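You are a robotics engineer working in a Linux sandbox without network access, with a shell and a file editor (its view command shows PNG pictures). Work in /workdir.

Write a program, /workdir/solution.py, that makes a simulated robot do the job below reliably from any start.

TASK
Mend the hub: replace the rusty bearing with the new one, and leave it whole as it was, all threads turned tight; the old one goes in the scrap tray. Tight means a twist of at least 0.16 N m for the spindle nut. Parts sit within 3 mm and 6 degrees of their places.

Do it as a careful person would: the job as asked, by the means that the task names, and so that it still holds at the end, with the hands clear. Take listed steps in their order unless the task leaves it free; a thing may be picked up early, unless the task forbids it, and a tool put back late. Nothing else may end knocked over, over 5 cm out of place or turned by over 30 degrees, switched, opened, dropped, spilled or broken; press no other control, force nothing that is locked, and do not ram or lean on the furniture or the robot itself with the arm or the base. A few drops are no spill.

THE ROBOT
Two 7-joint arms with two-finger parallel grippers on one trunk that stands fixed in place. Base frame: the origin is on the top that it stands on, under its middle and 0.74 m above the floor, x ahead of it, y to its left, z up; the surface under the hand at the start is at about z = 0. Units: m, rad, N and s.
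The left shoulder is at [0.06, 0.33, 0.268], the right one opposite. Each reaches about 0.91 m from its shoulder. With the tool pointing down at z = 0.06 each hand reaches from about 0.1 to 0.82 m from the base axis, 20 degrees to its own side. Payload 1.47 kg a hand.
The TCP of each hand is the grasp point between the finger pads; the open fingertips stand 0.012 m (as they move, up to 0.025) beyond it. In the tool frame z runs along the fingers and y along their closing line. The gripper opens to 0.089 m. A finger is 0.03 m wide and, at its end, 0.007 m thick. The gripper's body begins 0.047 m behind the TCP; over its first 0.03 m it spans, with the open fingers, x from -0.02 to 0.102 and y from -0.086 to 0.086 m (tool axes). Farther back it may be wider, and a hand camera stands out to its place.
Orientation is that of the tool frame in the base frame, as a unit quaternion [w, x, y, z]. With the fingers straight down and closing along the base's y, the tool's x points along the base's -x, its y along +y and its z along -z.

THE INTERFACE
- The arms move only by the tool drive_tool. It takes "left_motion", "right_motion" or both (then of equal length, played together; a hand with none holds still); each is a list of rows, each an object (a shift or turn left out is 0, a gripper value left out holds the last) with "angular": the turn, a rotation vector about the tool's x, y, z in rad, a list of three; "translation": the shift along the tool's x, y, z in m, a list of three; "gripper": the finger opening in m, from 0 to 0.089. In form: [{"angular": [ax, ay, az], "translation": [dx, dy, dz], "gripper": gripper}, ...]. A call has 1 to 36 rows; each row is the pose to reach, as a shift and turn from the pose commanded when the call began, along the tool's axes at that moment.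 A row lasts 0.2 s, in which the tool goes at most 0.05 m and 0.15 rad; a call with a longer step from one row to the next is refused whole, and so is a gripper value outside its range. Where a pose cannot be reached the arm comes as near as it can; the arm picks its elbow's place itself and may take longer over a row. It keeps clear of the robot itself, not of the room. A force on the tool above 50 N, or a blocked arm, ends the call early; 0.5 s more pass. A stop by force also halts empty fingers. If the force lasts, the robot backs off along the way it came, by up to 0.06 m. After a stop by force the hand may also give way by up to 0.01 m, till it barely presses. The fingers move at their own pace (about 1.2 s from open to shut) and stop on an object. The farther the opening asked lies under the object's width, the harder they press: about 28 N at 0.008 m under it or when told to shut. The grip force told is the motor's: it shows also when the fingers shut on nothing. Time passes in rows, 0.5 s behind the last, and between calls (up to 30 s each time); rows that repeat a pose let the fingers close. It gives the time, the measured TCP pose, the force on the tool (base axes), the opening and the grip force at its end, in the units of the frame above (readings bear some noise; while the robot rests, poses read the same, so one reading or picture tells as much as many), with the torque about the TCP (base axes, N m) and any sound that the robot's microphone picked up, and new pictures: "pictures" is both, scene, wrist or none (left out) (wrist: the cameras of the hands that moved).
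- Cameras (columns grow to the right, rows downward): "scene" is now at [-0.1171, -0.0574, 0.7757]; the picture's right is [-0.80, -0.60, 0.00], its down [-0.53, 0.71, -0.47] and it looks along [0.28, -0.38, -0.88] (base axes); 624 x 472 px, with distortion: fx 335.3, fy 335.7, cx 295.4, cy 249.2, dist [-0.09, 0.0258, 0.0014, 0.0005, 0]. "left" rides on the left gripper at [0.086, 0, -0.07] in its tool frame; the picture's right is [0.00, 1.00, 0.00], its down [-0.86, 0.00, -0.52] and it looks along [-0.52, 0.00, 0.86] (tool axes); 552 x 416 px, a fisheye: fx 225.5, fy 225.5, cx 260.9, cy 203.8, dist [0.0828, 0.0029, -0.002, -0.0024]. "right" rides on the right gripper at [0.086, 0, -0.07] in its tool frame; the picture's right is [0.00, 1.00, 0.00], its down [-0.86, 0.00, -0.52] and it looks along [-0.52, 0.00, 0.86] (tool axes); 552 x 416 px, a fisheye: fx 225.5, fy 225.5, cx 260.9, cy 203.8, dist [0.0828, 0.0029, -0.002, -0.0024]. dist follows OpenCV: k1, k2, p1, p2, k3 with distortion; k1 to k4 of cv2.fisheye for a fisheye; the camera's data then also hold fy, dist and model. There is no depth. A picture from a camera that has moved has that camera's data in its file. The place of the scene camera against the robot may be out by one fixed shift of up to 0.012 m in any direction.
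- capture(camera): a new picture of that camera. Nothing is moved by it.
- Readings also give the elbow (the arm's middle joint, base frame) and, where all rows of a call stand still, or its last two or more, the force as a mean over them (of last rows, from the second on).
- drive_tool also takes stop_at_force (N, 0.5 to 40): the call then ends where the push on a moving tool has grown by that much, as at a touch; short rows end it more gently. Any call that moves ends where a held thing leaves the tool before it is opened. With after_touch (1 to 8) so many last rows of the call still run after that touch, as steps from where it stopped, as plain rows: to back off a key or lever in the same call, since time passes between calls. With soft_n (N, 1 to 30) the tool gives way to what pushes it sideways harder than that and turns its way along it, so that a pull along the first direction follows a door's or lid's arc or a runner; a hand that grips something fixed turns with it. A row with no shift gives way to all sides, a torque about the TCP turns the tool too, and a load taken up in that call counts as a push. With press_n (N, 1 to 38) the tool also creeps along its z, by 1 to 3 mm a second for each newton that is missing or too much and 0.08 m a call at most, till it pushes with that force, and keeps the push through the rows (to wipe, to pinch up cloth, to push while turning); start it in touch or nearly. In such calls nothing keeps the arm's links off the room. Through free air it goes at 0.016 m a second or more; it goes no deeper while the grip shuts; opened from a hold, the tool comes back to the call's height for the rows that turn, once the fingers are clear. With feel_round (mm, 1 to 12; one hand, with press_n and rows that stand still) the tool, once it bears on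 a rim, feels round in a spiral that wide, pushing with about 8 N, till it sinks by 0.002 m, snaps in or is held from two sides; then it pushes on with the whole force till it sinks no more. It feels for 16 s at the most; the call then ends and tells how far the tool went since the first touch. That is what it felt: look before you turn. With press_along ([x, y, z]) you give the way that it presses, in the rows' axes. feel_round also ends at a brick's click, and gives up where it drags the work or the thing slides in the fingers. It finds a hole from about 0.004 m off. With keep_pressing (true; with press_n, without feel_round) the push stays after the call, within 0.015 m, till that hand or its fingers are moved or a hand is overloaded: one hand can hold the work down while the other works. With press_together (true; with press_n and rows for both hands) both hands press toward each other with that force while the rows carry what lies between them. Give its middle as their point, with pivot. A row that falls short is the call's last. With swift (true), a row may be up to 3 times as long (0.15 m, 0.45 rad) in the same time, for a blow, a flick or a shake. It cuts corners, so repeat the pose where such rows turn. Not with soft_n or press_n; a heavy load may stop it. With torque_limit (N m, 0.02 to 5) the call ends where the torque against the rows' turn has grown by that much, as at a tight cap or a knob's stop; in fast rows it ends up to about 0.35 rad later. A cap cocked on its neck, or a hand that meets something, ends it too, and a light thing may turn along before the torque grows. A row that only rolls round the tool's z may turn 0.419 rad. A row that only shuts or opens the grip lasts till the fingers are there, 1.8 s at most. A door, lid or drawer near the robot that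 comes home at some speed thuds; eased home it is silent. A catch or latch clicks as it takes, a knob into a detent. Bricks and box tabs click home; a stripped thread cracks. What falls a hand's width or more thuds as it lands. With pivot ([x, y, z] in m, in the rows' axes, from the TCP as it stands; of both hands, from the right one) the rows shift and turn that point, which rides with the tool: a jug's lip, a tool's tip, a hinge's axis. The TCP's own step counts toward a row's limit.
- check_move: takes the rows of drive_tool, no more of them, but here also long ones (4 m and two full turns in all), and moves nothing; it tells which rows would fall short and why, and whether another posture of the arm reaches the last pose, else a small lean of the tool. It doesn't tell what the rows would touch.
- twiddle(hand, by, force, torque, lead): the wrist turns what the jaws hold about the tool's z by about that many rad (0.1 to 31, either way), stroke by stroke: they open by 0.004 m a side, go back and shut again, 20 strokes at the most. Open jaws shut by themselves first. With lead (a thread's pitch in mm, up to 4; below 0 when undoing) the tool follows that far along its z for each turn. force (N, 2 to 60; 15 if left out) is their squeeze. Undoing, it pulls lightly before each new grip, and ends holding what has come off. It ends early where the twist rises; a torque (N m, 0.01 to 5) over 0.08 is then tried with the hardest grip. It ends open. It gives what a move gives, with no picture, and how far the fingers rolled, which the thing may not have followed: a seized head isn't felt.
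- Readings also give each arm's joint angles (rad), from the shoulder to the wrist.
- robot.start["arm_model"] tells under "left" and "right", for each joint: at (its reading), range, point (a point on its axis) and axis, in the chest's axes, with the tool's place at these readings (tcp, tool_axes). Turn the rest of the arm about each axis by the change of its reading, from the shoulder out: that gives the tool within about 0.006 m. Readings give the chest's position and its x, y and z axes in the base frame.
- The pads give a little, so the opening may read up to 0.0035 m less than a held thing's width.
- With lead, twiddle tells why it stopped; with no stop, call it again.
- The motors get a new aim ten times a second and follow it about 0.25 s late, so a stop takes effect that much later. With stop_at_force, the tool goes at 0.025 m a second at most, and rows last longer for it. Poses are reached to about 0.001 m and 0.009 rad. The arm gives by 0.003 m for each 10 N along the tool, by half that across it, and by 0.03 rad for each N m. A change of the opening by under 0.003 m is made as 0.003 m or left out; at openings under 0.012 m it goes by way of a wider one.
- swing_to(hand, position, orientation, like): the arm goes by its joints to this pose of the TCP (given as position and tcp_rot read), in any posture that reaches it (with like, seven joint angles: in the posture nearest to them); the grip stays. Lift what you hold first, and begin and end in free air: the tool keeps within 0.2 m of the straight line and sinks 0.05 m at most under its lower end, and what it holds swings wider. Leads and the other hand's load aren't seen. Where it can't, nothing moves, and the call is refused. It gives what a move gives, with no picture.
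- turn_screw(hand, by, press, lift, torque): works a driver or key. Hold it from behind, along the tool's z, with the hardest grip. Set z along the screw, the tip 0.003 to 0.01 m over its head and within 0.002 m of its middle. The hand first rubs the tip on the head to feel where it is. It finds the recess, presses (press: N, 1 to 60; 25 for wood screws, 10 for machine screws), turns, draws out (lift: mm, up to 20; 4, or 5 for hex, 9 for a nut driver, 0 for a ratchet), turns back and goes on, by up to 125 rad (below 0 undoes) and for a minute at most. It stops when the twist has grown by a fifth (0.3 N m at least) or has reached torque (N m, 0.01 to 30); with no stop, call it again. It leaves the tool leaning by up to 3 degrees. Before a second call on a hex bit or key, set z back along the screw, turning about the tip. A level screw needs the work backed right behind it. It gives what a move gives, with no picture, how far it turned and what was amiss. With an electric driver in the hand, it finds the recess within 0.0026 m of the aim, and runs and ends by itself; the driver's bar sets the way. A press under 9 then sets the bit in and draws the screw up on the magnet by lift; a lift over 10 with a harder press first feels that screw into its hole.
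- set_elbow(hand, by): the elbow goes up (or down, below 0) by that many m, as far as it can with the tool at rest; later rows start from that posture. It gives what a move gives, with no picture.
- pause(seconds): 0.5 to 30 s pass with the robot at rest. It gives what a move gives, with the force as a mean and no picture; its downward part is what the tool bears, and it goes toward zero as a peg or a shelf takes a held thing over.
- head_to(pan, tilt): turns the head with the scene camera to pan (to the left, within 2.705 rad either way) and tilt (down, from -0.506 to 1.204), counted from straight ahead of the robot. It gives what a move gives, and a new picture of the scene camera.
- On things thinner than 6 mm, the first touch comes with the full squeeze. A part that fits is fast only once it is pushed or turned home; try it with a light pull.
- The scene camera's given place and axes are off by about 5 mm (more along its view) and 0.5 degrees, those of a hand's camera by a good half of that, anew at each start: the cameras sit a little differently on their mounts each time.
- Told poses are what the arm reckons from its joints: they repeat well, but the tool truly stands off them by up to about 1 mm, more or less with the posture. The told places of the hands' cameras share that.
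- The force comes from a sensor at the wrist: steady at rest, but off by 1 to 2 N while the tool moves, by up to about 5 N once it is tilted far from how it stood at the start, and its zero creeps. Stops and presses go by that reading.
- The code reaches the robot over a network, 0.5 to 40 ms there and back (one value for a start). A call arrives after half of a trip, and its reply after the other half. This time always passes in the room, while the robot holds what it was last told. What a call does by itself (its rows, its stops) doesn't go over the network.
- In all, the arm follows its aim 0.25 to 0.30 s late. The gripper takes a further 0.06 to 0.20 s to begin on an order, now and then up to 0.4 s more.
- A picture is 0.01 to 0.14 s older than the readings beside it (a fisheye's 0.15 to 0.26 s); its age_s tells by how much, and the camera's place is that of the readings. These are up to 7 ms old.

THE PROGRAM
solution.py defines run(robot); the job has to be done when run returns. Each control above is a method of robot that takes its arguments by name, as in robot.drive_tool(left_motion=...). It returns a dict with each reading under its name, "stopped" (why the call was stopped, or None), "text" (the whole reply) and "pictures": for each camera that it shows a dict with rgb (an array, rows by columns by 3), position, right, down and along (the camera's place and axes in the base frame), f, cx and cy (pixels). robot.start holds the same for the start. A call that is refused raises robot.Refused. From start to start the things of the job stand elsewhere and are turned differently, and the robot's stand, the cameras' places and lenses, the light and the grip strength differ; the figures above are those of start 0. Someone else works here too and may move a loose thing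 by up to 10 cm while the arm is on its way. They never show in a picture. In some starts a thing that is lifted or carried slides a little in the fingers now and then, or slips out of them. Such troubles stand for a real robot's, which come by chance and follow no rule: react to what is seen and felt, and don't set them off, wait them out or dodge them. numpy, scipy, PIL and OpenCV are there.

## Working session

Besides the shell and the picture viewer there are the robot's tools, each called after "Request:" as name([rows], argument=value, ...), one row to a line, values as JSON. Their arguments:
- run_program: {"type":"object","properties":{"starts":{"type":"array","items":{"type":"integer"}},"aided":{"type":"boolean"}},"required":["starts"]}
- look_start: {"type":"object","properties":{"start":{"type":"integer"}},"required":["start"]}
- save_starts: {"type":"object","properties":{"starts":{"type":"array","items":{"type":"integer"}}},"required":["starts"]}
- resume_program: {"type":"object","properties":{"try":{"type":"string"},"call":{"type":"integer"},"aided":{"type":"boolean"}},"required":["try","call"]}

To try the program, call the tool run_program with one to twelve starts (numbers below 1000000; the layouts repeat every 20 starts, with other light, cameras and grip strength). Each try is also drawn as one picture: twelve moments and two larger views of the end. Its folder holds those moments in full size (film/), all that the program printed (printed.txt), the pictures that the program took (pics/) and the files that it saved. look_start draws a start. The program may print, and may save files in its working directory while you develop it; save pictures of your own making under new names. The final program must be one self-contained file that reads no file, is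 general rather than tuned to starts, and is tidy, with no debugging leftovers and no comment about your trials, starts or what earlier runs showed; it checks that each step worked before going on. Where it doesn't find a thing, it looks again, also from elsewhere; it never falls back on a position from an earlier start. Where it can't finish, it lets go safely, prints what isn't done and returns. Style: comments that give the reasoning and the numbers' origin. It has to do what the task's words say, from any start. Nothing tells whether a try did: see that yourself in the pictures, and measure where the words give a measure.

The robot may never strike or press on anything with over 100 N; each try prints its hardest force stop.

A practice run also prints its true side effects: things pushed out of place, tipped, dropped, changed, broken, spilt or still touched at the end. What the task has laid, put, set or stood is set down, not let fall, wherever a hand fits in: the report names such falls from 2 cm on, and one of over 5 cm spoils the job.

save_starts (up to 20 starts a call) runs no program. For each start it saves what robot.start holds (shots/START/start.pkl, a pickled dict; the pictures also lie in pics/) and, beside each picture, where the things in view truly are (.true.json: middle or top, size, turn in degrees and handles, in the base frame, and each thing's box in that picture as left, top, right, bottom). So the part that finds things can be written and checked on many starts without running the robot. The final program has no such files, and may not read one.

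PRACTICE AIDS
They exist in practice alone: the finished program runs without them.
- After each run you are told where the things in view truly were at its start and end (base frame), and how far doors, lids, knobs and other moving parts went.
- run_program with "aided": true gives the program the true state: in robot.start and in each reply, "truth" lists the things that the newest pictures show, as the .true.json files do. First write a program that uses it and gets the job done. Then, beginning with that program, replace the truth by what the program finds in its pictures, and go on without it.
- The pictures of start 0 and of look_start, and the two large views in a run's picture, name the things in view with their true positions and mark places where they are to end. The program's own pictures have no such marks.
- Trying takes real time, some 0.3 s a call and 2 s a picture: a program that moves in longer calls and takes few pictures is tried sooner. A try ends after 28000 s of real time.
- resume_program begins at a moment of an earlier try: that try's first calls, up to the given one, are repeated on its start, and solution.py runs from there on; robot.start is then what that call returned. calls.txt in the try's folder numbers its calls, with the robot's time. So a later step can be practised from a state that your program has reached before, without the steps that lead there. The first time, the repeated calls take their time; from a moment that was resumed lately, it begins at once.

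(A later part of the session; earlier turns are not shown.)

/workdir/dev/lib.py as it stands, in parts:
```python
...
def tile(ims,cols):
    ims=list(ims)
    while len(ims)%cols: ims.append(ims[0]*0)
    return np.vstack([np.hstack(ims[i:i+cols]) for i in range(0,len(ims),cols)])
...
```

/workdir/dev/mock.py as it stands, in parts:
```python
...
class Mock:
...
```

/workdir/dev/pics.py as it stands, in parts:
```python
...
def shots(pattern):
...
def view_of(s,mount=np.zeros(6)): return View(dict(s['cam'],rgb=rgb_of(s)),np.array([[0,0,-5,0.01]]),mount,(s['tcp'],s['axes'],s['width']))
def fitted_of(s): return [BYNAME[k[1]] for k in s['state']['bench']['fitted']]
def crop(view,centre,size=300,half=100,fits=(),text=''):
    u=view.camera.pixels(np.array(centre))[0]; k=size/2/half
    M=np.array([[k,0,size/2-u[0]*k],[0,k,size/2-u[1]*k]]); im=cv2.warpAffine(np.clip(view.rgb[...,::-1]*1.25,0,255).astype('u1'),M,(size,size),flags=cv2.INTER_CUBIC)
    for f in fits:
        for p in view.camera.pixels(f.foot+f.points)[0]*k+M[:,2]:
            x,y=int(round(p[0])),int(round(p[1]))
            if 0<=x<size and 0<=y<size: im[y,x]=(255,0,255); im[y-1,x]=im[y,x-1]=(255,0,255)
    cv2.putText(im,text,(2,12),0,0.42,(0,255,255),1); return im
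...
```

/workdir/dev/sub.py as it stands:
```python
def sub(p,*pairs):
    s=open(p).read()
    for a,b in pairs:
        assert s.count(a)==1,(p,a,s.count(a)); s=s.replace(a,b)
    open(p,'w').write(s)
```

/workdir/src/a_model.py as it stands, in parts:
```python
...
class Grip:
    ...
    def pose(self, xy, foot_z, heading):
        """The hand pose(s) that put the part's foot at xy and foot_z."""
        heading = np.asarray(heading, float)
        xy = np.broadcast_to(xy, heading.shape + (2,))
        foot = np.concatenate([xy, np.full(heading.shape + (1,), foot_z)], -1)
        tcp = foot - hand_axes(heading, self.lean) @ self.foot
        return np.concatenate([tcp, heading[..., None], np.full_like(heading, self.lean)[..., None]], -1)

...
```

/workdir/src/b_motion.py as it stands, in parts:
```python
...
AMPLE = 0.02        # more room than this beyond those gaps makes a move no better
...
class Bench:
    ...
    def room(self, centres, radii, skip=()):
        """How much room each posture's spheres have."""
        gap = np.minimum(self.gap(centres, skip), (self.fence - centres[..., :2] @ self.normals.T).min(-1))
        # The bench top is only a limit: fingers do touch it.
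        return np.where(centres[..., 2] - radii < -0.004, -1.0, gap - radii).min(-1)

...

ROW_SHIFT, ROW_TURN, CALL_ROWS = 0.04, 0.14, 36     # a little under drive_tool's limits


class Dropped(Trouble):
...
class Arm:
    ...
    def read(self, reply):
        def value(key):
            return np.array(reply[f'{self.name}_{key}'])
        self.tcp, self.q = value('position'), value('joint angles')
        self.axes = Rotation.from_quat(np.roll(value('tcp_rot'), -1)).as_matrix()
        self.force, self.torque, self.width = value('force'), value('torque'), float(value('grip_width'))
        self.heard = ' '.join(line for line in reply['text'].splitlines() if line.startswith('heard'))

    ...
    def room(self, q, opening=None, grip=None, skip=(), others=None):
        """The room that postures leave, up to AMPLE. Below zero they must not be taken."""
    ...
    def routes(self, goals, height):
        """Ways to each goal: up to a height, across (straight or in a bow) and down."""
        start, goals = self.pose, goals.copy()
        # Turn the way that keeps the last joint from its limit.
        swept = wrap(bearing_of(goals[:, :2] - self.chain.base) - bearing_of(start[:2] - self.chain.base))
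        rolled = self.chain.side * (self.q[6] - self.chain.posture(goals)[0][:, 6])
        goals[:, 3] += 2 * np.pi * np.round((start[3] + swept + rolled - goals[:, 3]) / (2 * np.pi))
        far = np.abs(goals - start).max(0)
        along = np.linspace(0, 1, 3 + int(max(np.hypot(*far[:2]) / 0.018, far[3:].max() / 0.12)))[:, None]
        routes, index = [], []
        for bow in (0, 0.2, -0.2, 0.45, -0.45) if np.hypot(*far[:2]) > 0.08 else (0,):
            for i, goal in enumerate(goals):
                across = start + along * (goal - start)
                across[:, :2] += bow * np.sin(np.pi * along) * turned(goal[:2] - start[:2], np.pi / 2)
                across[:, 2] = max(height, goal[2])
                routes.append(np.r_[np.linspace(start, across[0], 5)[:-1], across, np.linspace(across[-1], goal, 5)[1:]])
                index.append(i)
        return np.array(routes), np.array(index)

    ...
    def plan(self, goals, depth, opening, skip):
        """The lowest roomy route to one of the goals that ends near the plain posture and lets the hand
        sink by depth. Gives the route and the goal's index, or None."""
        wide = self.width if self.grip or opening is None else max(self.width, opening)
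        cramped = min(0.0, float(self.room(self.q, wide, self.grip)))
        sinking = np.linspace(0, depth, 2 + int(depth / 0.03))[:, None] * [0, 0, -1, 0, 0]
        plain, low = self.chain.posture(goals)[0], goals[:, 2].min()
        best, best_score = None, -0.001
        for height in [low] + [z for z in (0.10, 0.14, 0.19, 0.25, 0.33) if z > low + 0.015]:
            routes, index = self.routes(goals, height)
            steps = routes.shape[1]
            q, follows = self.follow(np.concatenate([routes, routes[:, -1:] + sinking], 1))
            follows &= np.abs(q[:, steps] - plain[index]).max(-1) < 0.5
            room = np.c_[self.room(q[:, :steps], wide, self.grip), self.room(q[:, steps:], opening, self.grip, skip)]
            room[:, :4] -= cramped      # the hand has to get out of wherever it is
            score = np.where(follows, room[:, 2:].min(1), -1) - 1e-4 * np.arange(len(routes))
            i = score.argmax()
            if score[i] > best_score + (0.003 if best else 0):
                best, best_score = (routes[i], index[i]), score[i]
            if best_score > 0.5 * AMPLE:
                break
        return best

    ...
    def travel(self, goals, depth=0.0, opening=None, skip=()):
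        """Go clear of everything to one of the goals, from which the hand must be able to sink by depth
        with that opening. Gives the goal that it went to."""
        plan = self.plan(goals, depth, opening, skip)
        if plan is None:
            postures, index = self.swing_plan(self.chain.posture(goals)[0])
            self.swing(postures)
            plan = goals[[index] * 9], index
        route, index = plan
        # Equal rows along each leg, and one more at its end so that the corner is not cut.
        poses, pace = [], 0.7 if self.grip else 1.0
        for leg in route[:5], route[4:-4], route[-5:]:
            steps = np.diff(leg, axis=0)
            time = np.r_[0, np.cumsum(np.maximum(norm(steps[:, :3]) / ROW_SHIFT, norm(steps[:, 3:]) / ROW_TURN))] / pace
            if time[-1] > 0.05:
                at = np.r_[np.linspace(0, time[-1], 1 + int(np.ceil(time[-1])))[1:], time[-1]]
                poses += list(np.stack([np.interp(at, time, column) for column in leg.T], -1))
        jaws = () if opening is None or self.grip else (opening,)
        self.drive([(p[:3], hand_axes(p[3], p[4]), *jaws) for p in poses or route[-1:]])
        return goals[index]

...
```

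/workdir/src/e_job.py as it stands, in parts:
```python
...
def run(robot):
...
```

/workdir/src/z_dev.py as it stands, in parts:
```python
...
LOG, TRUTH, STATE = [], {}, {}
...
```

```bash
cd /workdir && cat src/z_dev.py dev/pics.py dev/f1.py dev/lib.py dev/sub.py
```

```text
# ================= development only =================
import pickle, time, traceback
NAMES = {CAP: 'grease cap', RETAINER: 'blue nut retainer', NUT: 'spindle nut', WASHER: 'thick spindle washer', OUTER: 'small outer bearing',
         BODY: 'alloy hub body', SPACER: 'copper spacer sleeve', RUSTY: 'rusty bearing', NEW: 'new bearing'}
LOG, TRUTH, STATE = [], {}, {}


def note_truth(reply):
    t = reply.get('truth') or []
    if isinstance(t, dict):
        t = t.get('things', [])
    for thing in t:
        if 'centre' in thing:
            TRUTH[thing['name']] = dict(thing, at=len(LOG))
    return t


def plain(v):
    if isinstance(v, Part):
        return ('PART', v.name)
    if isinstance(v, Arm):
        return ('ARM', v.name)
    if isinstance(v, Grip):
        return ('GRIP', v.part.name, v.lean, tuple(map(float, v.foot)), v.opening)
        return {plain(k): plain(x) for k, x in v.items()}
    if isinstance(v, (list, tuple, set)):
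        return type(v)(plain(x) for x in v)
    return v


def unplain(v, job):
    parts = {p.name: p for p in NAMES}
    if isinstance(v, tuple) and v and isinstance(v[0], str):
        if v[0] == 'PART':
            return parts[v[1]]
        if v[0] == 'ARM':
            return job.arms[v[1] == 'right']
        if v[0] == 'GRIP':
            return Grip(parts[v[1]], *v[2:])
        return {unplain(k, job): unplain(x, job) for k, x in v.items()}
    if isinstance(v, (list, tuple, set)):
        return type(v)(unplain(x, job) for x in v)
    return v


def holders(job):
    return dict(job=job, bench=job.bench, left=job.arms[0], right=job.arms[1], eyes=job.eyes)


def snapshot(job):
    skip = ('robot', 'bench', 'arms', 'eyes', 'chain', 'other', 'sightings')
    return {n: {k: plain(v) for k, v in vars(o).items() if k not in skip} for n, o in holders(job).items()}


def restore(robot, state):
    job = STATE['job'] = Job(robot)
    for n, o in holders(job).items():
        for k, v in state.get(n, {}).items():
            setattr(o, k, unplain(v, job))
    return job


def show(arm, tag='', zero=None):
    f, t = (arm.force, arm.torque) if zero is None else (arm.force - zero[0], arm.torque - zero[1])
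    print(tag, (arm.tcp * 1000).round(1), 'h%.1f l%.1f' % tuple(np.degrees(arm.pose[3:])), 'F', f.round(1), 'T', t.round(2), 'w%.1f' % (arm.width * 1000), arm.heard)


def tell(job, arm, *parts):
    job.eyes.look(arm)
    for p in parts:
        t = TRUTH.get(NAMES[p])
        print('   true', p.name, t and (t['centre'], t['foot_top_z'], t['yaw'], t['tilt'], 'stale' * (t['at'] != len(LOG))))


class Spy:
    def __init__(self, robot):
        self._r, self.start, self.Refused = robot, robot.start, robot.Refused
        note_truth(robot.start)

    def __getattr__(self, name):
        f = getattr(self._r, name)

        def call(**kw):
            where = [fr.name for fr in traceback.extract_stack()[:-1]]
            where = where[where.index('attempt') + 1:] if 'attempt' in where else where[-4:]
            job = STATE.get('job')
            entry = dict(call=name, where=where, step=STATE.get('step'), cpu=time.process_time(),
                         kw={k: ((len(v), v[-1]) if k.endswith('motion') else v) for k, v in kw.items()})
            if job:
                entry['state'] = snapshot(job)      # as it is before this call
            LOG.append(entry)
            reply = f(**kw)
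            entry['reply'] = {k: v for k, v in reply.items() if k != 'pictures'}
            entry['cams'] = {c: {k: v for k, v in p.items() if k != 'rgb'} for c, p in (reply.get('pictures') or {}).items()}
            if entry['cams']:
                note_truth(reply)
            return reply
        return call


def truth_of(part):
    t = TRUTH.get(NAMES[part])
    if t is None:
        raise Trouble(f'no truth for {part.name}')
    if t['at'] != len(LOG):
        print('stale truth', part.name, len(LOG) - t['at'])
    return t


def fit_hub(self, arm, view):
    t = truth_of(BODY)
    self.bench.hub, self.bench.plate = np.array(t['centre'][:2]), np.radians(t['yaw'])
    self.bench.spin[BODY] = np.radians(t['yaw'])


def fit_part(self, arm, part, view):
    t = truth_of(part)
    if part in self.bench.loose and norm(self.bench.loose[part] - t['centre'][:2]) > 0.004:
        print('  off', part.name, ((t['centre'][:2] - self.bench.loose[part]) * 1000).round(), 'tilt', t['tilt'])
    self.bench.loose[part] = np.array(t['centre'][:2])
    self.bench.spin[part] = np.radians(t['yaw'] + 30 * (part is NUT))


def fit_tray(self, arm, view):
    t = TRUTH['scrap tray']
    self.bench.tray = np.r_[t['centre'][:2], np.radians(t['yaw'])]


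def fit_top(self, arm, part, view):
    if part is NUT:
        self.bench.spin[NUT] = np.radians(truth_of(part)['yaw'] + 30)


def fit_grip(self, arm, view):
    part = arm.grip.part
    t = truth_of(part)
    foot = (np.array(t['centre']) - [0, 0, part.height / 2] - arm.tcp) @ arm.axes
    off = (foot - arm.grip.foot) @ arm.axes.T
    if norm(off) > 0.0016 or t['tilt'] > 1:
        print('  in hand', part.name, ((foot - arm.grip.foot) * 1000).round(1), 'tilt', t['tilt'])
    if norm(off) > 0.002:
        arm.grip = replace(arm.grip, foot=(foot[0], 0.0, foot[2]))


if STUB:
    for f in (fit_hub, fit_part, fit_tray, fit_top, fit_grip):
        setattr(Eyes, f.__name__, f)

_attempt, _run = Job.attempt, run


def attempt(self, step, arguments):
    STATE['job'], STATE['step'] = self, ' '.join([getattr(step, '__name__', '')] + [a.name for a in arguments])
    return _attempt(self, step, arguments)


Job.attempt = attempt


def run(robot):
    try:
        if 'experiment' in globals():
            spy = Spy(robot)
            experiment(restore(spy, pickle.loads(SAVED)) if SAVED else Job(spy), spy)
        else:
            _run(Spy(robot))
    except Exception:
        print(traceback.format_exc()[-1500:])
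    finally:
        last = [e for e in LOG if 'reply' in e]
        print('calls', len(LOG), 'clock', last and last[-1]['reply'].get('clock'), 'cpu %.0f' % time.process_time(), 'step', STATE.get('step'))
        if not STATE.get('mock'):
            pickle.dump(dict(start={k: v for k, v in robot.start.items() if k != 'pictures'}, log=LOG), open('log.pkl', 'wb'))
"""All hand pictures of runs with their state and truth."""
exec(open('/workdir/dev/lib.py').read())
STUB=False
exec(compile(open('/workdir/src/z_dev.py').read(),'dev','exec'),globals())
import os
PARTS={n:p for p,n in NAMES.items()}; BYNAME={p.name:p for p in NAMES}
def shots(pattern):
    for d in sorted(glob.glob(f'/workdir/runs/{pattern}')):
        D=pickle.load(open(d+'/log.pkl','rb')); files=sorted(glob.glob(d+'/pics/*.png')); files=[f for f in files if not os.path.basename(f).startswith('000')]
        caps=[(i,e) for i,e in enumerate(D['log'],1) if e.get('cams')]
        assert len(caps)==len(files),(d,len(caps),len(files))
        for (i,e),f in zip(caps,files):
            if e['call']!='capture': continue
            h=e['kw']['camera']; r=e['reply']; st=e['state']
            yield dict(run=d.split('/')[-1],call=i,file=f,hand=h,cam=e['cams'][h],what=e['where'][-3] if e['where'][-2]=='look' else e['where'][-2],where=e['where'],step=e['step'],state=st,start=D['start'],reply=r,
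                       tcp=st[h]['tcp'],axes=st[h]['axes'],width=st[h]['width'],
                       truth={PARTS.get(t['name'],t['name']):t for t in r.get('truth',[]) if 'centre' in t},grip=st[h]['grip'])
def rgb_of(s): return cv2.imread(s['file'])[...,::-1]
def view_of(s,mount=np.zeros(6)): return View(dict(s['cam'],rgb=rgb_of(s)),np.array([[0,0,-5,0.01]]),mount,(s['tcp'],s['axes'],s['width']))
def fitted_of(s): return [BYNAME[k[1]] for k in s['state']['bench']['fitted']]
def crop(view,centre,size=300,half=100,fits=(),text=''):
    u=view.camera.pixels(np.array(centre))[0]; k=size/2/half
    M=np.array([[k,0,size/2-u[0]*k],[0,k,size/2-u[1]*k]]); im=cv2.warpAffine(np.clip(view.rgb[...,::-1]*1.25,0,255).astype('u1'),M,(size,size),flags=cv2.INTER_CUBIC)
    for f in fits:
        for p in view.camera.pixels(f.foot+f.points)[0]*k+M[:,2]:
            x,y=int(round(p[0])),int(round(p[1]))
            if 0<=x<size and 0<=y<size: im[y,x]=(255,0,255); im[y-1,x]=im[y,x-1]=(255,0,255)
    cv2.putText(im,text,(2,12),0,0.42,(0,255,255),1); return im
if __name__=='__main__':
    for s in shots(sys.argv[1]): print(s['call'],s['file'][-13:],s['where'][-3:],s['step'],end=' | ')
exec(open('/workdir/dev/pics.py').read().split("if __name__")[0])
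ims=[]; XYZ=np.c_[np.eye(3)*0.004,np.zeros((3,3))]
for s in shots(sys.argv[1]):
    if not ('check_top' in s['where'] and 'take_off' in s['where']): continue
    v=view_of(s); b=s['state']['bench']; t=time.time()
    f=Fit(v,Shape(fitted_of(s),True),[*b['hub'],0],spins={BODY:b['plate'],NUT:b['plate']+np.pi/6}).search(disc(0.008,0.0008)).refine(XYZ)
    print(s['call'],((f.foot-[*b['hub'],0])*1000).round(1),'%.2f'%f.score,len(f.points),'%.2fs'%(time.time()-t))
    ims.append(crop(v,[*b['hub'],0.07],460,85,[f]))
cv2.imwrite('/workdir/pics/m.png',tile(ims,4))
import glob,pickle,json,sys
import numpy as np
src=''.join(open(f).read() for f in sorted(glob.glob('/workdir/src/[a-y]_*.py')))
exec(compile(src,'sol','exec'),globals())
def true_things(i):
    th={}
    for f in glob.glob(f'/workdir/shots/{i}/pics/*.true.json'):
        for t in json.load(open(f))['things']:
            if 'centre' in t: th[t['name']]=t
            elif t['name'] not in th: th[t['name']]=dict(t,centre=t['top'])
    return th
class StartOnly:
    def __init__(s,start): s.start=start
def sweep(i):
    return pickle.load(open(glob.glob(f'/workdir/runs/02[01]_start{i}/sweep.pkl')[0],'rb'))
def arms_of(start,bench=None):
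    r=StartOnly(start); b=bench or Bench(); L,R=Arm(r,'left',b),Arm(r,'right',b); L.other,R.other=R,L; return L,R
def tile(ims,cols):
    ims=list(ims)
    while len(ims)%cols: ims.append(ims[0]*0)
    return np.vstack([np.hstack(ims[i:i+cols]) for i in range(0,len(ims),cols)])
def true_bench(i):
    T=true_things(i); b=Bench()
    b.normals,b.edges=pickle.load(open('/workdir/dev/tables.pkl','rb'))[i]
    l=T['trailer hub leaflet']; a=np.radians(l['yaw']+90); b.leaflet=np.r_[np.array(l['centre'][:2])-0.0965*unit(a),a]
    b.fence=b.edges+np.where(b.normals@unit(a)>0.5,0,0.2)
    b.hub=np.array(T['grease cap']['centre'][:2]); b.tray=np.r_[T['scrap tray']['centre'][:2],np.radians(T['scrap tray']['yaw'])]
    b.loose={NEW:np.array(T['new bearing']['centre'][:2])}
    return b
def set_q(A,q):
    A.q=np.array(q); A.tcp,A.axes,_=A.chain.tool_at(A.q); A.aim=A.tcp,A.axes
def bar(r): return ''.join('#' if v>0.01 else '+' if v>0 else '.' for v in r)
def sub(p,*pairs):
    s=open(p).read()
    for a,b in pairs:
        assert s.count(a)==1,(p,a,s.count(a)); s=s.replace(a,b)
    open(p,'w').write(s)
```

```bash
cd /workdir && cat dev/mockall.sh dev/mock.py; python3 dev/pics.py 028_start2 | fold -w 4000 | head -c 5000
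```

```text
export OMP_NUM_THREADS=1 OPENBLAS_NUM_THREADS=1; cd /workdir
(timeout 560 python3 dev/mock.py $(seq 0 9) $1 > /tmp/a.txt 2>&1 &  timeout 560 python3 dev/mock.py $(seq 10 19) $1 > /tmp/b.txt 2>&1; wait); cat /tmp/a.txt /tmp/b.txt | grep -v "^  off\|^The hub\|^Giving" | sed "s/'attempt', //; s/step finish//; s/'//g" | tr '\n' ' ' | sed 's/--- /\n/g' | cut -c1-260
"""Kinematic stand-in for the robot, to try the planning offline. usage: mock.py layouts..."""
exec(open('/workdir/dev/lib.py').read())
STUB=True
exec(compile(open('/workdir/src/z_dev.py').read(),'dev','exec'),globals())
class Refused(Exception): pass
class Mock:
    Refused=Refused
    def __init__(s,i,shake=None):
        s.d=sweep(i); s.start=s.d['start']; s.T=T=true_things(i); s.b=b=true_bench(i); s.clock=0; s.heads=0
        b.plate=np.radians(T['alloy hub body']['yaw'])
        s.A=dict(zip(('left','right'),arms_of(s.start,b)))
        s.foot={p:np.r_[b.hub,p.seat] for p in b.fitted}; s.foot[NEW]=np.r_[b.loose[NEW],0]
        s.yaw={p:b.plate for p in s.foot}; s.nut=4.4*2*np.pi; s.held={}; s.F={n:np.zeros(3) for n in s.A}; s.Tq={n:np.zeros(3) for n in s.A}
        s.worst=(1,'')
    def reply(s,stopped=None,text=''):
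        r=dict(stopped=stopped,text=text,clock=round(s.clock,1),pictures={})
        for n,a in s.A.items():
            r.update({n+'_position':a.tcp.tolist(),n+'_tcp_rot':np.roll(Rotation.from_matrix(a.axes).as_quat(),1).tolist(),n+'_force':s.F[n].tolist(),n+'_torque':s.Tq[n].tolist(),n+'_grip_width':a.width,n+'_joint angles':a.q.tolist()})
        return r
    def truth(s):
        return [dict(name=NAMES[p],centre=(f+[0,0,p.height/2]).tolist(),yaw=np.degrees(s.yaw[p]),tilt=0) for p,f in s.foot.items()]+[s.T['scrap tray']]
    def head_to(s,pan,tilt):
        r=s.reply(); r['pictures']=s.d['sweep'][int(round(pan/0.75))+2]['pictures']; r['truth']=s.truth(); return r
    def capture(s,camera):
        r=s.reply(); r['pictures']={camera:s.start['pictures'][camera]}; r['truth']=s.truth(); return r
    def check(s,a,what):
        near=norm(a.tcp[:2]-s.b.hub)<0.05
        skip=('hub',)*bool(near)+tuple(p for p,xy in s.b.loose.items() if norm(xy-a.tcp[:2])<0.04)
        r=float(a.room(a.q,skip=skip,grip=a.grip))
        if r<s.worst[0]: s.worst=(r,f"{STATE.get('step')} {LOG[-1]['where'][1:]} {what} {(np.array(a.terms)*1000).round()} {a.pose.round(2)}")
    def swing_to(s,hand,position,orientation,like):
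        a=s.A[hand]
        for q in np.linspace(a.q,like,12): set_q(a,q); s.check(a,'swing')
        s.clock+=3; return s.reply()
    def support(s,p,xy):
        if norm(xy-s.b.hub)<0.006: return p.seat+(min(s.nut,4*2*np.pi)/2/np.pi*PITCH if p is NUT else 0)
        return TRAY_FLOOR if square_gap(xy,s.b.tray[:2],s.b.tray[2])<0.06 else 0
    def drive_tool(s,left_motion=None,right_motion=None,stop_at_force=None,torque_limit=None,**kw):
        n='left' if left_motion else 'right'; a=s.A[n]; rows=left_motion or right_motion; o,R=a.aim; text=''; stopped=None
        assert len(rows)<=36
        pp,pR=o,R
        for row in rows:
            p,X=o+R@row['translation'],R@rotation(row['angular'])
            assert norm(p-pp)<0.0501 and norm(rotvec(pR.T@X))<0.1501,('long row',norm(p-pp),norm(rotvec(pR.T@X)))
            s.clock+=max(0.2,norm(p-pp)/0.025 if stop_at_force else 0); pp,pR=p,X; h0=a.pose[3]
            pose=np.array([*p,bearing_of(X[:,1])+np.pi/2,np.arcsin(-X[2,0])]); turn=wrap(pose[3]-h0)
            low=tip_reach(a.width)*np.cos(pose[4])+0.015*np.sin(pose[4]); high=9; s.Tq[n]=np.zeros(3); top=None
            if n in s.held:
                part,foot=s.held[n]; f=p+X@foot; on=norm(f[:2]-s.b.hub)<0.006
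                if part is NUT and on and s.foot[NUT][2]<0.1105:
                    s.nut=min(s.nut+turn,4.4*2*np.pi); s.Tq[n][2]=max(0,-s.nut)*1.5
                    if s.nut<3.99*2*np.pi: high=s.support(part,f[:2])-(X@foot)[2]
                    if torque_limit and s.Tq[n][2]>torque_limit: stopped='the torque asked'
                low=max(low,s.support(part,f[:2])-(X@foot)[2])
            elif norm(p[:2]-s.b.hub)<0.006 and s.b.fitted and a.width<s.b.fitted[-1].width-0.005:
                top=s.b.fitted[-1]; low=top.seat+top.height+tip_reach(a.width)
            z=np.clip(p[2],low,max(low,high)); s.F[n]=np.array([0,0,(z-p[2])/0.0005]); pose[2]=z
            if top and s.F[n][2]>20: text='heard: snap'
            q,miss=a.chain.solve(a.q,pose,6); set_q(a,q); a.aim=p,X
            if miss>0.002: text='out of reach'; a.aim=a.tcp,a.axes; break
            if n in s.held: s.foot[part]=a.tcp+a.axes@foot; s.yaw[part]+=turn
            if 'gripper' in row:
                g=row['gripper']; assert 0<=g<=0.089,g
                s.clock+=0.6*(len(rows)==1)
                if n in s.held and g>part.width:
                    del s.held[n]; f=s.foot[part]; sup=s.support(part,f[:2]); a.grip=None
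                    if f[2]-sup>0.012: print('FALL',part.name,f[2]-sup)
                    f[2]=sup
                    if norm(f[:2]-s.b.hub)<0.006: s.b.fitted.append(part)
                    else: s.b.loose[part]=f[:2].copy()
                elif n not in s.held:
                    tip=a.tcp+a.axes[:,2]*0.02
                    for c in s.b.fitted[-1:]+list(s.b.loose):
                        f=s.foot[c]
                        if norm(f[:2]-tip[:2])<0.02 and f[2]-0.012<tip[2]<f[2]+c.height and g<c.width<a.width:
                            s.held[n]=(c,(f-a.tcp)@a.axes); a.grip=Grip(c,pose[4],tuple(s.held[n][1]),0.07)
                            s.b.loose.pop(c) if c in s.b.loose else s.b.fitted.remove(c); break
                a.width=s.held[n][0].width-0.001 if n in s.held else g
            s.check(a,'drive')
            if stop_at_force and abs(s.F[n][2])>0.01: s.F[n]=np.sign(s.F[n])*stop_at_force; stopped='the force asked'
            if stopped: a.aim=a.tcp,a.axes; break
        s.clock+=0.5
        return s.reply(stopped,text)
MAPS=[]
def draw(j,i):
    b=j.bench; g=np.arange(0,1.5,0.004); xy=np.stack(np.meshgrid(1.0-g[:310],0.75-g,indexing='ij'),-1); px=lambda p:(int((0.75-p[1])/0.004),int((1.0-p[0])/0.004))
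    im=np.zeros(xy.shape[:2]+(3,),'u1'); im[b.inside(xy)>0]=(60,90,60); im[(b.floor_gap(xy)<0)&(b.inside(xy)>0.012)]=(140,140,140)
    seen=set()
    for e in LOG:
        for k,v in e.get('state',{}).get('bench',{}).get('loose',{}).items():
            key=(k[1],*np.round(v,2))
            if key not in seen:
                seen.add(key); p=[p for p in NAMES if p.name==k[1]][0]; cv2.circle(im,px(v),int(p.radius/0.004),(0,255,255),1); cv2.putText(im,k[1].split()[-1][:2] if 'bear' not in k[1] else k[1][0].upper(),(px(v)[0]-6,px(v)[1]+4),0,0.35,(255,255,255),1)
    for l in j.lanes: cv2.circle(im,px(l),1,(255,0,255),-1)
    cv2.putText(im,str(i),(3,14),0,0.5,(0,255,255),1); return im
if __name__=='__main__':
    for i in [int(a) for a in sys.argv[1:] if a.isdigit()]:
        LOG.clear(); TRUTH.clear(); STATE.clear(); STATE['mock']=True; t=time.time()
        m=Mock(i); print('---',i); run(m); j=STATE['job']
        print('  worker',j.worker and j.worker.name,'worst %.4f'%m.worst[0],m.worst[1],'swings',sum(e['call']=='swing_to' for e in LOG),'picks',sum('pick' in e['where'] and 'close' in e['where'] for e in LOG),'%.0fs'%(time.time()-t),flush=True)
        if 'map' in sys.argv: MAPS.append(draw(j,i))
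    if 'map' in sys.argv: cv2.imwrite(f'/workdir/pics/map{i}.png',tile(MAPS,min(5,len(MAPS))))
11 /013_left.png ['prepare', 'locate_hub', 'look'] prepare | 13 /015_left.png ['prepare', 'locate_hub', 'look'] prepare | 15 /018_left.png ['prepare', 'locate_hub', 'look'] prepare | 17 /020_left.png ['prepare', 'locate_hub', 'look'] prepare | 19 /022_left.png ['take_off', 'check_top', 'look'] strip grease cap | 31 /037_left.png ['take_off', 'check_grip', 'look'] strip grease cap | 33 /040_left.png ['strip', 'park', 'look'] strip grease cap | 39 /047_left.png ['take_off', 'check_top', 'look'] strip nut retainer | 48 /058_left.png ['take_off', 'check_grip', 'look'] strip nut retainer | 50 /061_left.png ['strip', 'park', 'look'] strip nut retainer | 56 /068_left.png ['take_off', 'check_top', 'look'] strip spindle nut | 119 /146_left.png ['take_off', 'check_grip', 'look'] strip spindle nut | 121 /149_left.png ['strip', 'park', 'look'] strip spindle nut | 127 /155_left.png ['take_off', 'check_top', 'look'] strip washer | 133 /162_left.png ['take_off', 'check_grip', 'look'] strip washer | 137 /166_left.png ['strip', 'park', 'look'] strip washer | 143 /173_left.png ['take_off', 'check_top', 'look'] strip outer bearing | 159 /190_left.png ['take_off', 'check_grip', 'look'] strip outer bearing | 161 /193_left.png ['strip', 'park', 'look'] strip outer bearing | 167 /199_left.png ['take_off', 'check_top', 'look'] strip hub body | 173 /206_left.png ['take_off', 'check_grip', 'look'] strip hub body | 175 /208_left.png ['strip', 'park', 'look'] strip hub body | 181 /215_left.png ['take_off', 'check_top', 'look'] strip spacer | 187 /221_left.png ['take_off', 'check_grip', 'look'] strip spacer | 189 /224_left.png ['strip', 'park', 'look'] strip spacer | 195 /230_left.png ['take_off', 'check_top',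 'look'] scrap | 206 /242_left.png ['take_off', 'check_grip', 'look'] scrap | 208 /244_left.png ['scrap', 'locate_tray', 'look'] scrap | 214 /251_left.png ['scrap', 'locate', 'look'] scrap | 216 /253_left.png ['pick', 'locate', 'look'] refit new bearing | 224 /261_left.png ['put_on', 'check_grip', 'look'] refit new bearing | 230 /268_left.png ['refit', 'check_top', 'look'] refit new bearing | 232 /270_left.png ['pick', 'locate', 'look'] refit spacer | 239 /278_left.png ['put_on', 'check_grip', 'look'] refit spacer | 245 /284_left.png ['refit', 'check_top', 'look'] refit spacer | 247 /287_left.png ['pick', 'locate', 'look'] refit hub body | 254 /294_left.png ['put_on', 'check_grip', 'look'] refit hub body | 271 /313_left.png ['refit', 'check_top', 'look'] refit hub body | 273 /315_left.png ['pick', 'locate', 'look'] refit outer bearing | 280 /322_left.png ['put_on', 'check_grip', 'look'] refit outer bearing | 301 /344_left.png ['refit', 'check_top', 'look'] refit outer bearing | 303 /346_left.png ['pick', 'locate', 'look'] refit washer | 311 /354_left.png ['put_on', 'check_grip', 'look'] refit washer | 316 /360_left.png ['refit', 'check_top', 'look'] refit washer | 318 /362_left.png ['pick', 'locate', 'look'] refit spindle nut | 325 /369_left.png ['put_on', 'check_grip', 'look'] refit spindle nut | 391 /440_left.png ['refit', 'check_top', 'look'] refit spindle nut | 393 /442_left.png ['pick', 'locate', 'look'] refit nut retainer | 401 /451_left.png ['put_on', 'check_grip', 'look'] refit nut retainer | 419 /469_left.png ['refit', 'check_top', 'look'] refit nut retainer | 423 /473_left.png ['pick', 'locate', 'look'] refit grease cap | 430 /480_left.png ['put_on', 'check_grip', 'look'] refit grease cap | 447 /498_left.png ['refit', 'check_top', 'look'] refit grease cap | 
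```

```bash
cd /workdir && python3 dev/f1.py 028_start2
```

```text
19 [ 1.8 -2.7 -1. ] 0.58 630 0.10s
39 [ 2.7 -3.   2.9] 0.60 949 0.11s
56 [ 0.8 -3.9  2.9] 0.58 902 0.09s
127 [ 1.5 -2.9  1.4] 0.55 880 0.09s
143 [ 1.6 -4.   2.8] 0.52 884 0.08s
167 [ 0.8 -3.9  2.6] 0.57 861 0.08s
181 [ 1.7 -2.2  1.2] 0.56 402 0.04s
195 [ 2.9 -2.2 -0.6] 0.50 403 0.03s
```

```bash
cd /workdir && bash dev/mockall.sh
```

```text
0   in hand spindle nut [-0.   0.  -2.3] tilt 0 calls 387 clock 700.4 cpu 17    worker left worst 0.0000 scrap [scrap, set_down, release, jaws, drive] drive [  0. 102.  49.  22.] [ 0.26 -0.42  0.03  0.96  0.62] swings 6 picks 8 17s 
1   in hand spindle nut [-0. -0. -2.] tilt 0 Trying again: the right arm finds no clear way. Trying again: the right arm finds no clear way. Trying again: the right arm finds no clear way. calls 471 clock 800.7 cpu 50    worker right worst -0.0005 scrap [scrap
2   in hand spindle nut [-0.  -0.  -2.3] tilt 0 calls 387 clock 705.7 cpu 66    worker left worst -0.0005 scrap [scrap, set_down, release, jaws, drive] drive [ -0. 103.  63.  19.] [ 0.29 -0.44  0.03  1.22  0.62] swings 6 picks 8 17s 
3   in hand spindle nut [-0.   0.  -2.3] tilt 0 calls 408 clock 756.0 cpu 87    worker left worst 0.0045 strip hub body [strip, park, set_down, line, line_to, drive] drive [  4. 117.  22.  41.] [ 0.26 -0.3   0.08  3.67 -0.  ] swings 14 picks 9 22s 
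4   in hand spindle nut [ 0.  0. -2.] tilt 0 calls 471 clock 803.9 cpu 104    worker right worst -0.0002 scrap [scrap, set_down, release, jaws, drive] drive [-0. 35. 70. 21.] [ 0.14 -0.12  0.03  0.61  0.62] swings 5 picks 8 17s 
5   in hand spindle nut [-0.   0.  -2.3] tilt 0 calls 390 clock 718.7 cpu 122    worker right worst 0.0006 scrap [scrap, set_down, release, jaws, drive] drive [  1. 171.  52.  13.] [ 0.29 -0.19  0.03 -0.96  0.62] swings 9 picks 8 17s 
6   in hand spindle nut [ 0.  -0.  -2.3] tilt 0 calls 424 clock 816.2 cpu 148    worker left worst 0.0011 refit grease cap [refit, put_on, over_spindle, travel, drive] drive [45.  1. 74. 23.] [ 0.12 -0.03  0.1  -0.26 -0.  ] swings 27 picks 9 27s 
7   in hand spindle nut [ 0.  -0.  -2.3] tilt 0 calls 387 clock 710.4 cpu 165    worker left worst -0.0005 scrap [scrap, set_down, release, jaws, drive] drive [ -0. 115.  75.  26.] [0.26 0.13 0.03 4.45 0.62] swings 6 picks 8 16s 
8   in hand spindle nut [ 0.  -0.  -2.3] tilt 0 calls 410 clock 789.4 cpu 189    worker left worst 0.0019 refit nut retainer [refit, fetch, pick, touch, line, line_to, drive] drive [  5. 113.   2.  49.] [ 0.2  -0.3   0.02 -0.79  0.  ] swings 14 picks 9 24s 
9   in hand spindle nut [-0.   0.  -2.3] tilt 0 calls 411 clock 799.7 cpu 211    worker left worst 0.0062 refit new bearing [refit, fetch, pick, travel, drive] drive [101. 147.  37.   6.] [ 0.23 -0.38  0.25  0.52  0.68] swings 18 picks 9 22s 
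10   in hand spindle nut [-0.   0.  -2.3] tilt 0 calls 392 clock 735.3 cpu 23    worker left worst -0.0010 scrap [scrap, set_down, release, jaws, drive] drive [-1. 83. 49. 38.] [ 0.28 -0.41  0.03  1.31  0.62] swings 9 picks 8 23s 
11   in hand spindle nut [-0. -0. -2.] tilt 0 calls 479 clock 815.6 cpu 41    worker right worst -0.0010 scrap [scrap, set_down, release, jaws, drive] drive [-1. 41. 91. 36.] [ 0.17 -0.05  0.03  0.61  0.62] swings 17 picks 8 19s 
12   in hand spindle nut [-0.  -0.  -2.3] tilt 0 calls 414 clock 790.5 cpu 67    worker left worst -0.0047 scrap [scrap, travel, swing] swing [ -5. 174.  77.  24.] [ 0.38 -0.13  0.11 -1.17  0.  ] swings 23 picks 9 26s 
13   in hand spindle nut [-0. -0. -2.] tilt 0 calls 499 clock 889.3 cpu 90    worker right worst -0.0180 refit new bearing [refit, fetch, park, travel, drive] drive [ 79. -18.  25.   0.] [ 0.09 -0.03  0.1  -0.79  0.35] swings 12 picks 9 23s 
14   in hand spindle nut [-0.   0.  -2.3] tilt 0 calls 392 clock 745.1 cpu 112    worker left worst -0.0055 scrap [scrap, set_down, release, jaws, drive] drive [-6. 94. 52. 30.] [ 0.42 -0.37  0.03  2.71  0.62] swings 11 picks 8 22s 
15   in hand spindle nut [ 0.  -0.  -2.3] tilt 0 calls 412 clock 797.2 cpu 138    worker left worst -0.0055 strip spindle nut [strip, park, set_down, touch, line, line_to, drive] drive [ -6. 134. 115.  43.] [ 0.35 -0.15  0.03  1.31  0.  ] swings 17 picks 9 25s
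16   in hand spindle nut [ 0.  -0.  -2.3] tilt 0 calls 415 clock 779.5 cpu 164    worker left worst 0.0020 refit grease cap [refit, put_on, over_spindle, travel, swing] swing [  2. 115.  26.  33.] [ 0.25 -0.32  0.12 -0.28 -0.01] swings 22 picks 9 27s 
17   in hand spindle nut [ 0.  -0.  -2.3] tilt 0 calls 390 clock 713.1 cpu 181    worker right worst -0.0005 scrap [scrap, set_down, release, jaws, drive] drive [ -0. 165.  52.  12.] [ 0.21 -0.19  0.03 -0.09  0.62] swings 9 picks 8 17s 
18   in hand spindle nut [-0.   0.  -2.3] tilt 0 calls 428 clock 837.1 cpu 209    worker left worst 0.0010 strip spindle nut [strip, take_off, over_spindle, travel, drive] drive [71. 72.  7.  1.] [ 0.21 -0.36  0.17 -1.31 -0.  ] swings 33 picks 9 29s 
19   in hand spindle nut [ 0.   0.  -2.3] tilt 0 calls 391 clock 733.6 cpu 233    worker left worst -0.0034 scrap [scrap, set_down, release, jaws, drive] drive [ -3. 123.  88.  49.] [ 0.46 -0.3   0.03  2.71  0.62] swings 8 picks 8 24s 
```

```bash
cd /workdir && export OMP_NUM_THREADS=1 OPENBLAS_NUM_THREADS=1; python3 dev/mock.py 1 | cut -c1-400; cat > /tmp/d13.py <<'E'
import sys
sys.argv=['x']
exec(open('/workdir/dev/mock.py').read().split("if __name__")[0])
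STATE['mock']=True
m=Mock(13)
oc=m.check
def check(a,what):
    oc(a,what)
    t=np.array(a.terms)
    if t[1]<-0.002: print(len(LOG),STATE.get('step'),LOG[-1]['where'][1:],a.name,a.pose.round(3),a.q.round(2),(t*1000).round())
m.check=check
run(m)
E
python3 /tmp/d13.py | head -30
```

```text
--- 1
  in hand spindle nut [-0. -0. -2.] tilt 0
  off new bearing [-6.  3.] tilt 0
Trying again: the right arm finds no clear way.
Trying again: the right arm finds no clear way.
Trying again: the right arm finds no clear way.
Giving up: the right arm finds no clear way. Not done: take the hands away.
calls 471 clock 800.7 cpu 35 step finish
  worker right worst -0.0005 scrap ['scrap', 'set_down', 'release', 'jaws', 'drive'] drive [ -0. 144.  69.  21.] [ 0.23 -0.11  0.03 -0.26  0.62] swings 6 picks 8 35s
  in hand spindle nut [-0. -0. -2.] tilt 0
  off new bearing [-13.  -6.] tilt 0
220 refit new bearing ['refit', 'fetch', 'park', 'travel', 'drive'] right [ 0.092 -0.034  0.073 -0.785  0.35 ] [ 1.36 -0.35  0.03  2.96  0.75  0.44  1.5 ] [62. -6. 20.  0.]
220 refit new bearing ['refit', 'fetch', 'park', 'travel', 'drive'] right [ 0.092 -0.034  0.099 -0.785  0.35 ] [ 1.29 -0.47  0.06  2.95  0.64  0.56  1.6 ] [ 79. -18.  25.   0.]
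220 refit new bearing ['refit', 'fetch', 'park', 'travel', 'drive'] right [ 0.092 -0.034  0.124 -0.785  0.35 ] [ 1.25 -0.57  0.07  2.93  0.56  0.67  1.67] [ 95. -12.  31.   2.]
The hub is mended.
calls 499 clock 889.3 cpu 25 step finish
```

```bash
cd /workdir && cat > /tmp/e.py <<'E'
exec(open('/workdir/dev/sub.py').read())
sub('/workdir/src/b_motion.py',
("routes.append(np.r_[np.linspace(start, across[0], 5)[:-1], across, np.linspace(across[-1], goal, 5)[1:]])",
 "routes.append(np.r_[np.linspace(start, across[0], LEG, endpoint=False), across,\n                                    np.linspace(across[-1], goal, LEG + 1)[1:]])"),
("""            room[:, :4] -= cramped      # the hand has to get out of wherever it is
            score = np.where(follows, room[:, 2:].min(1), -1) - 1e-4 * np.arange(len(routes))
""","""            # The hand has to get out of wherever it is.
            room[:, :LEG] = np.where(np.abs(routes[:, :LEG, 2] - self.tcp[2]) < 0.02, AMPLE, room[:, :LEG] - cramped)
            score = np.where(follows, room.min(1), -1) - 1e-4 * np.arange(len(routes))
"""),
("plan = goals[[index] * 9], index","plan = goals[[index] * (2 * LEG + 1)], index"),
("for leg in route[:5], route[4:-4], route[-5:]:","for leg in route[:LEG + 1], route[LEG:-LEG], route[-LEG - 1:]:"),
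("ROW_SHIFT, ROW_TURN, CALL_ROWS = 0.04, 0.14, 36     # a little under drive_tool's limits\n",
 "ROW_SHIFT, ROW_TURN, CALL_ROWS = 0.04, 0.14, 36     # a little under drive_tool's limits\nLEG = 9     # steps in which a route's rise and descent are checked: 3 cm at most\n"),
)
E
python3 /tmp/e.py; cat > dev/m2.py <<'E'
exec(open('/workdir/dev/pics.py').read().split("if __name__")[0])
ims=[]
for s in shots(sys.argv[1]):
    if not ('check_top' in s['where'] and 'take_off' in s['where']): continue
    v=view_of(s); b=s['state']['bench']; top=fitted_of(s)[-1]
    ims.append(crop(v,[*b['hub'],0.075 if len(fitted_of(s))>2 else 0.055],480,65))
cv2.imwrite('/workdir/pics/m.png',tile(ims,4))
E
python3 dev/m2.py 028_start3
```

```text
(no output)
```

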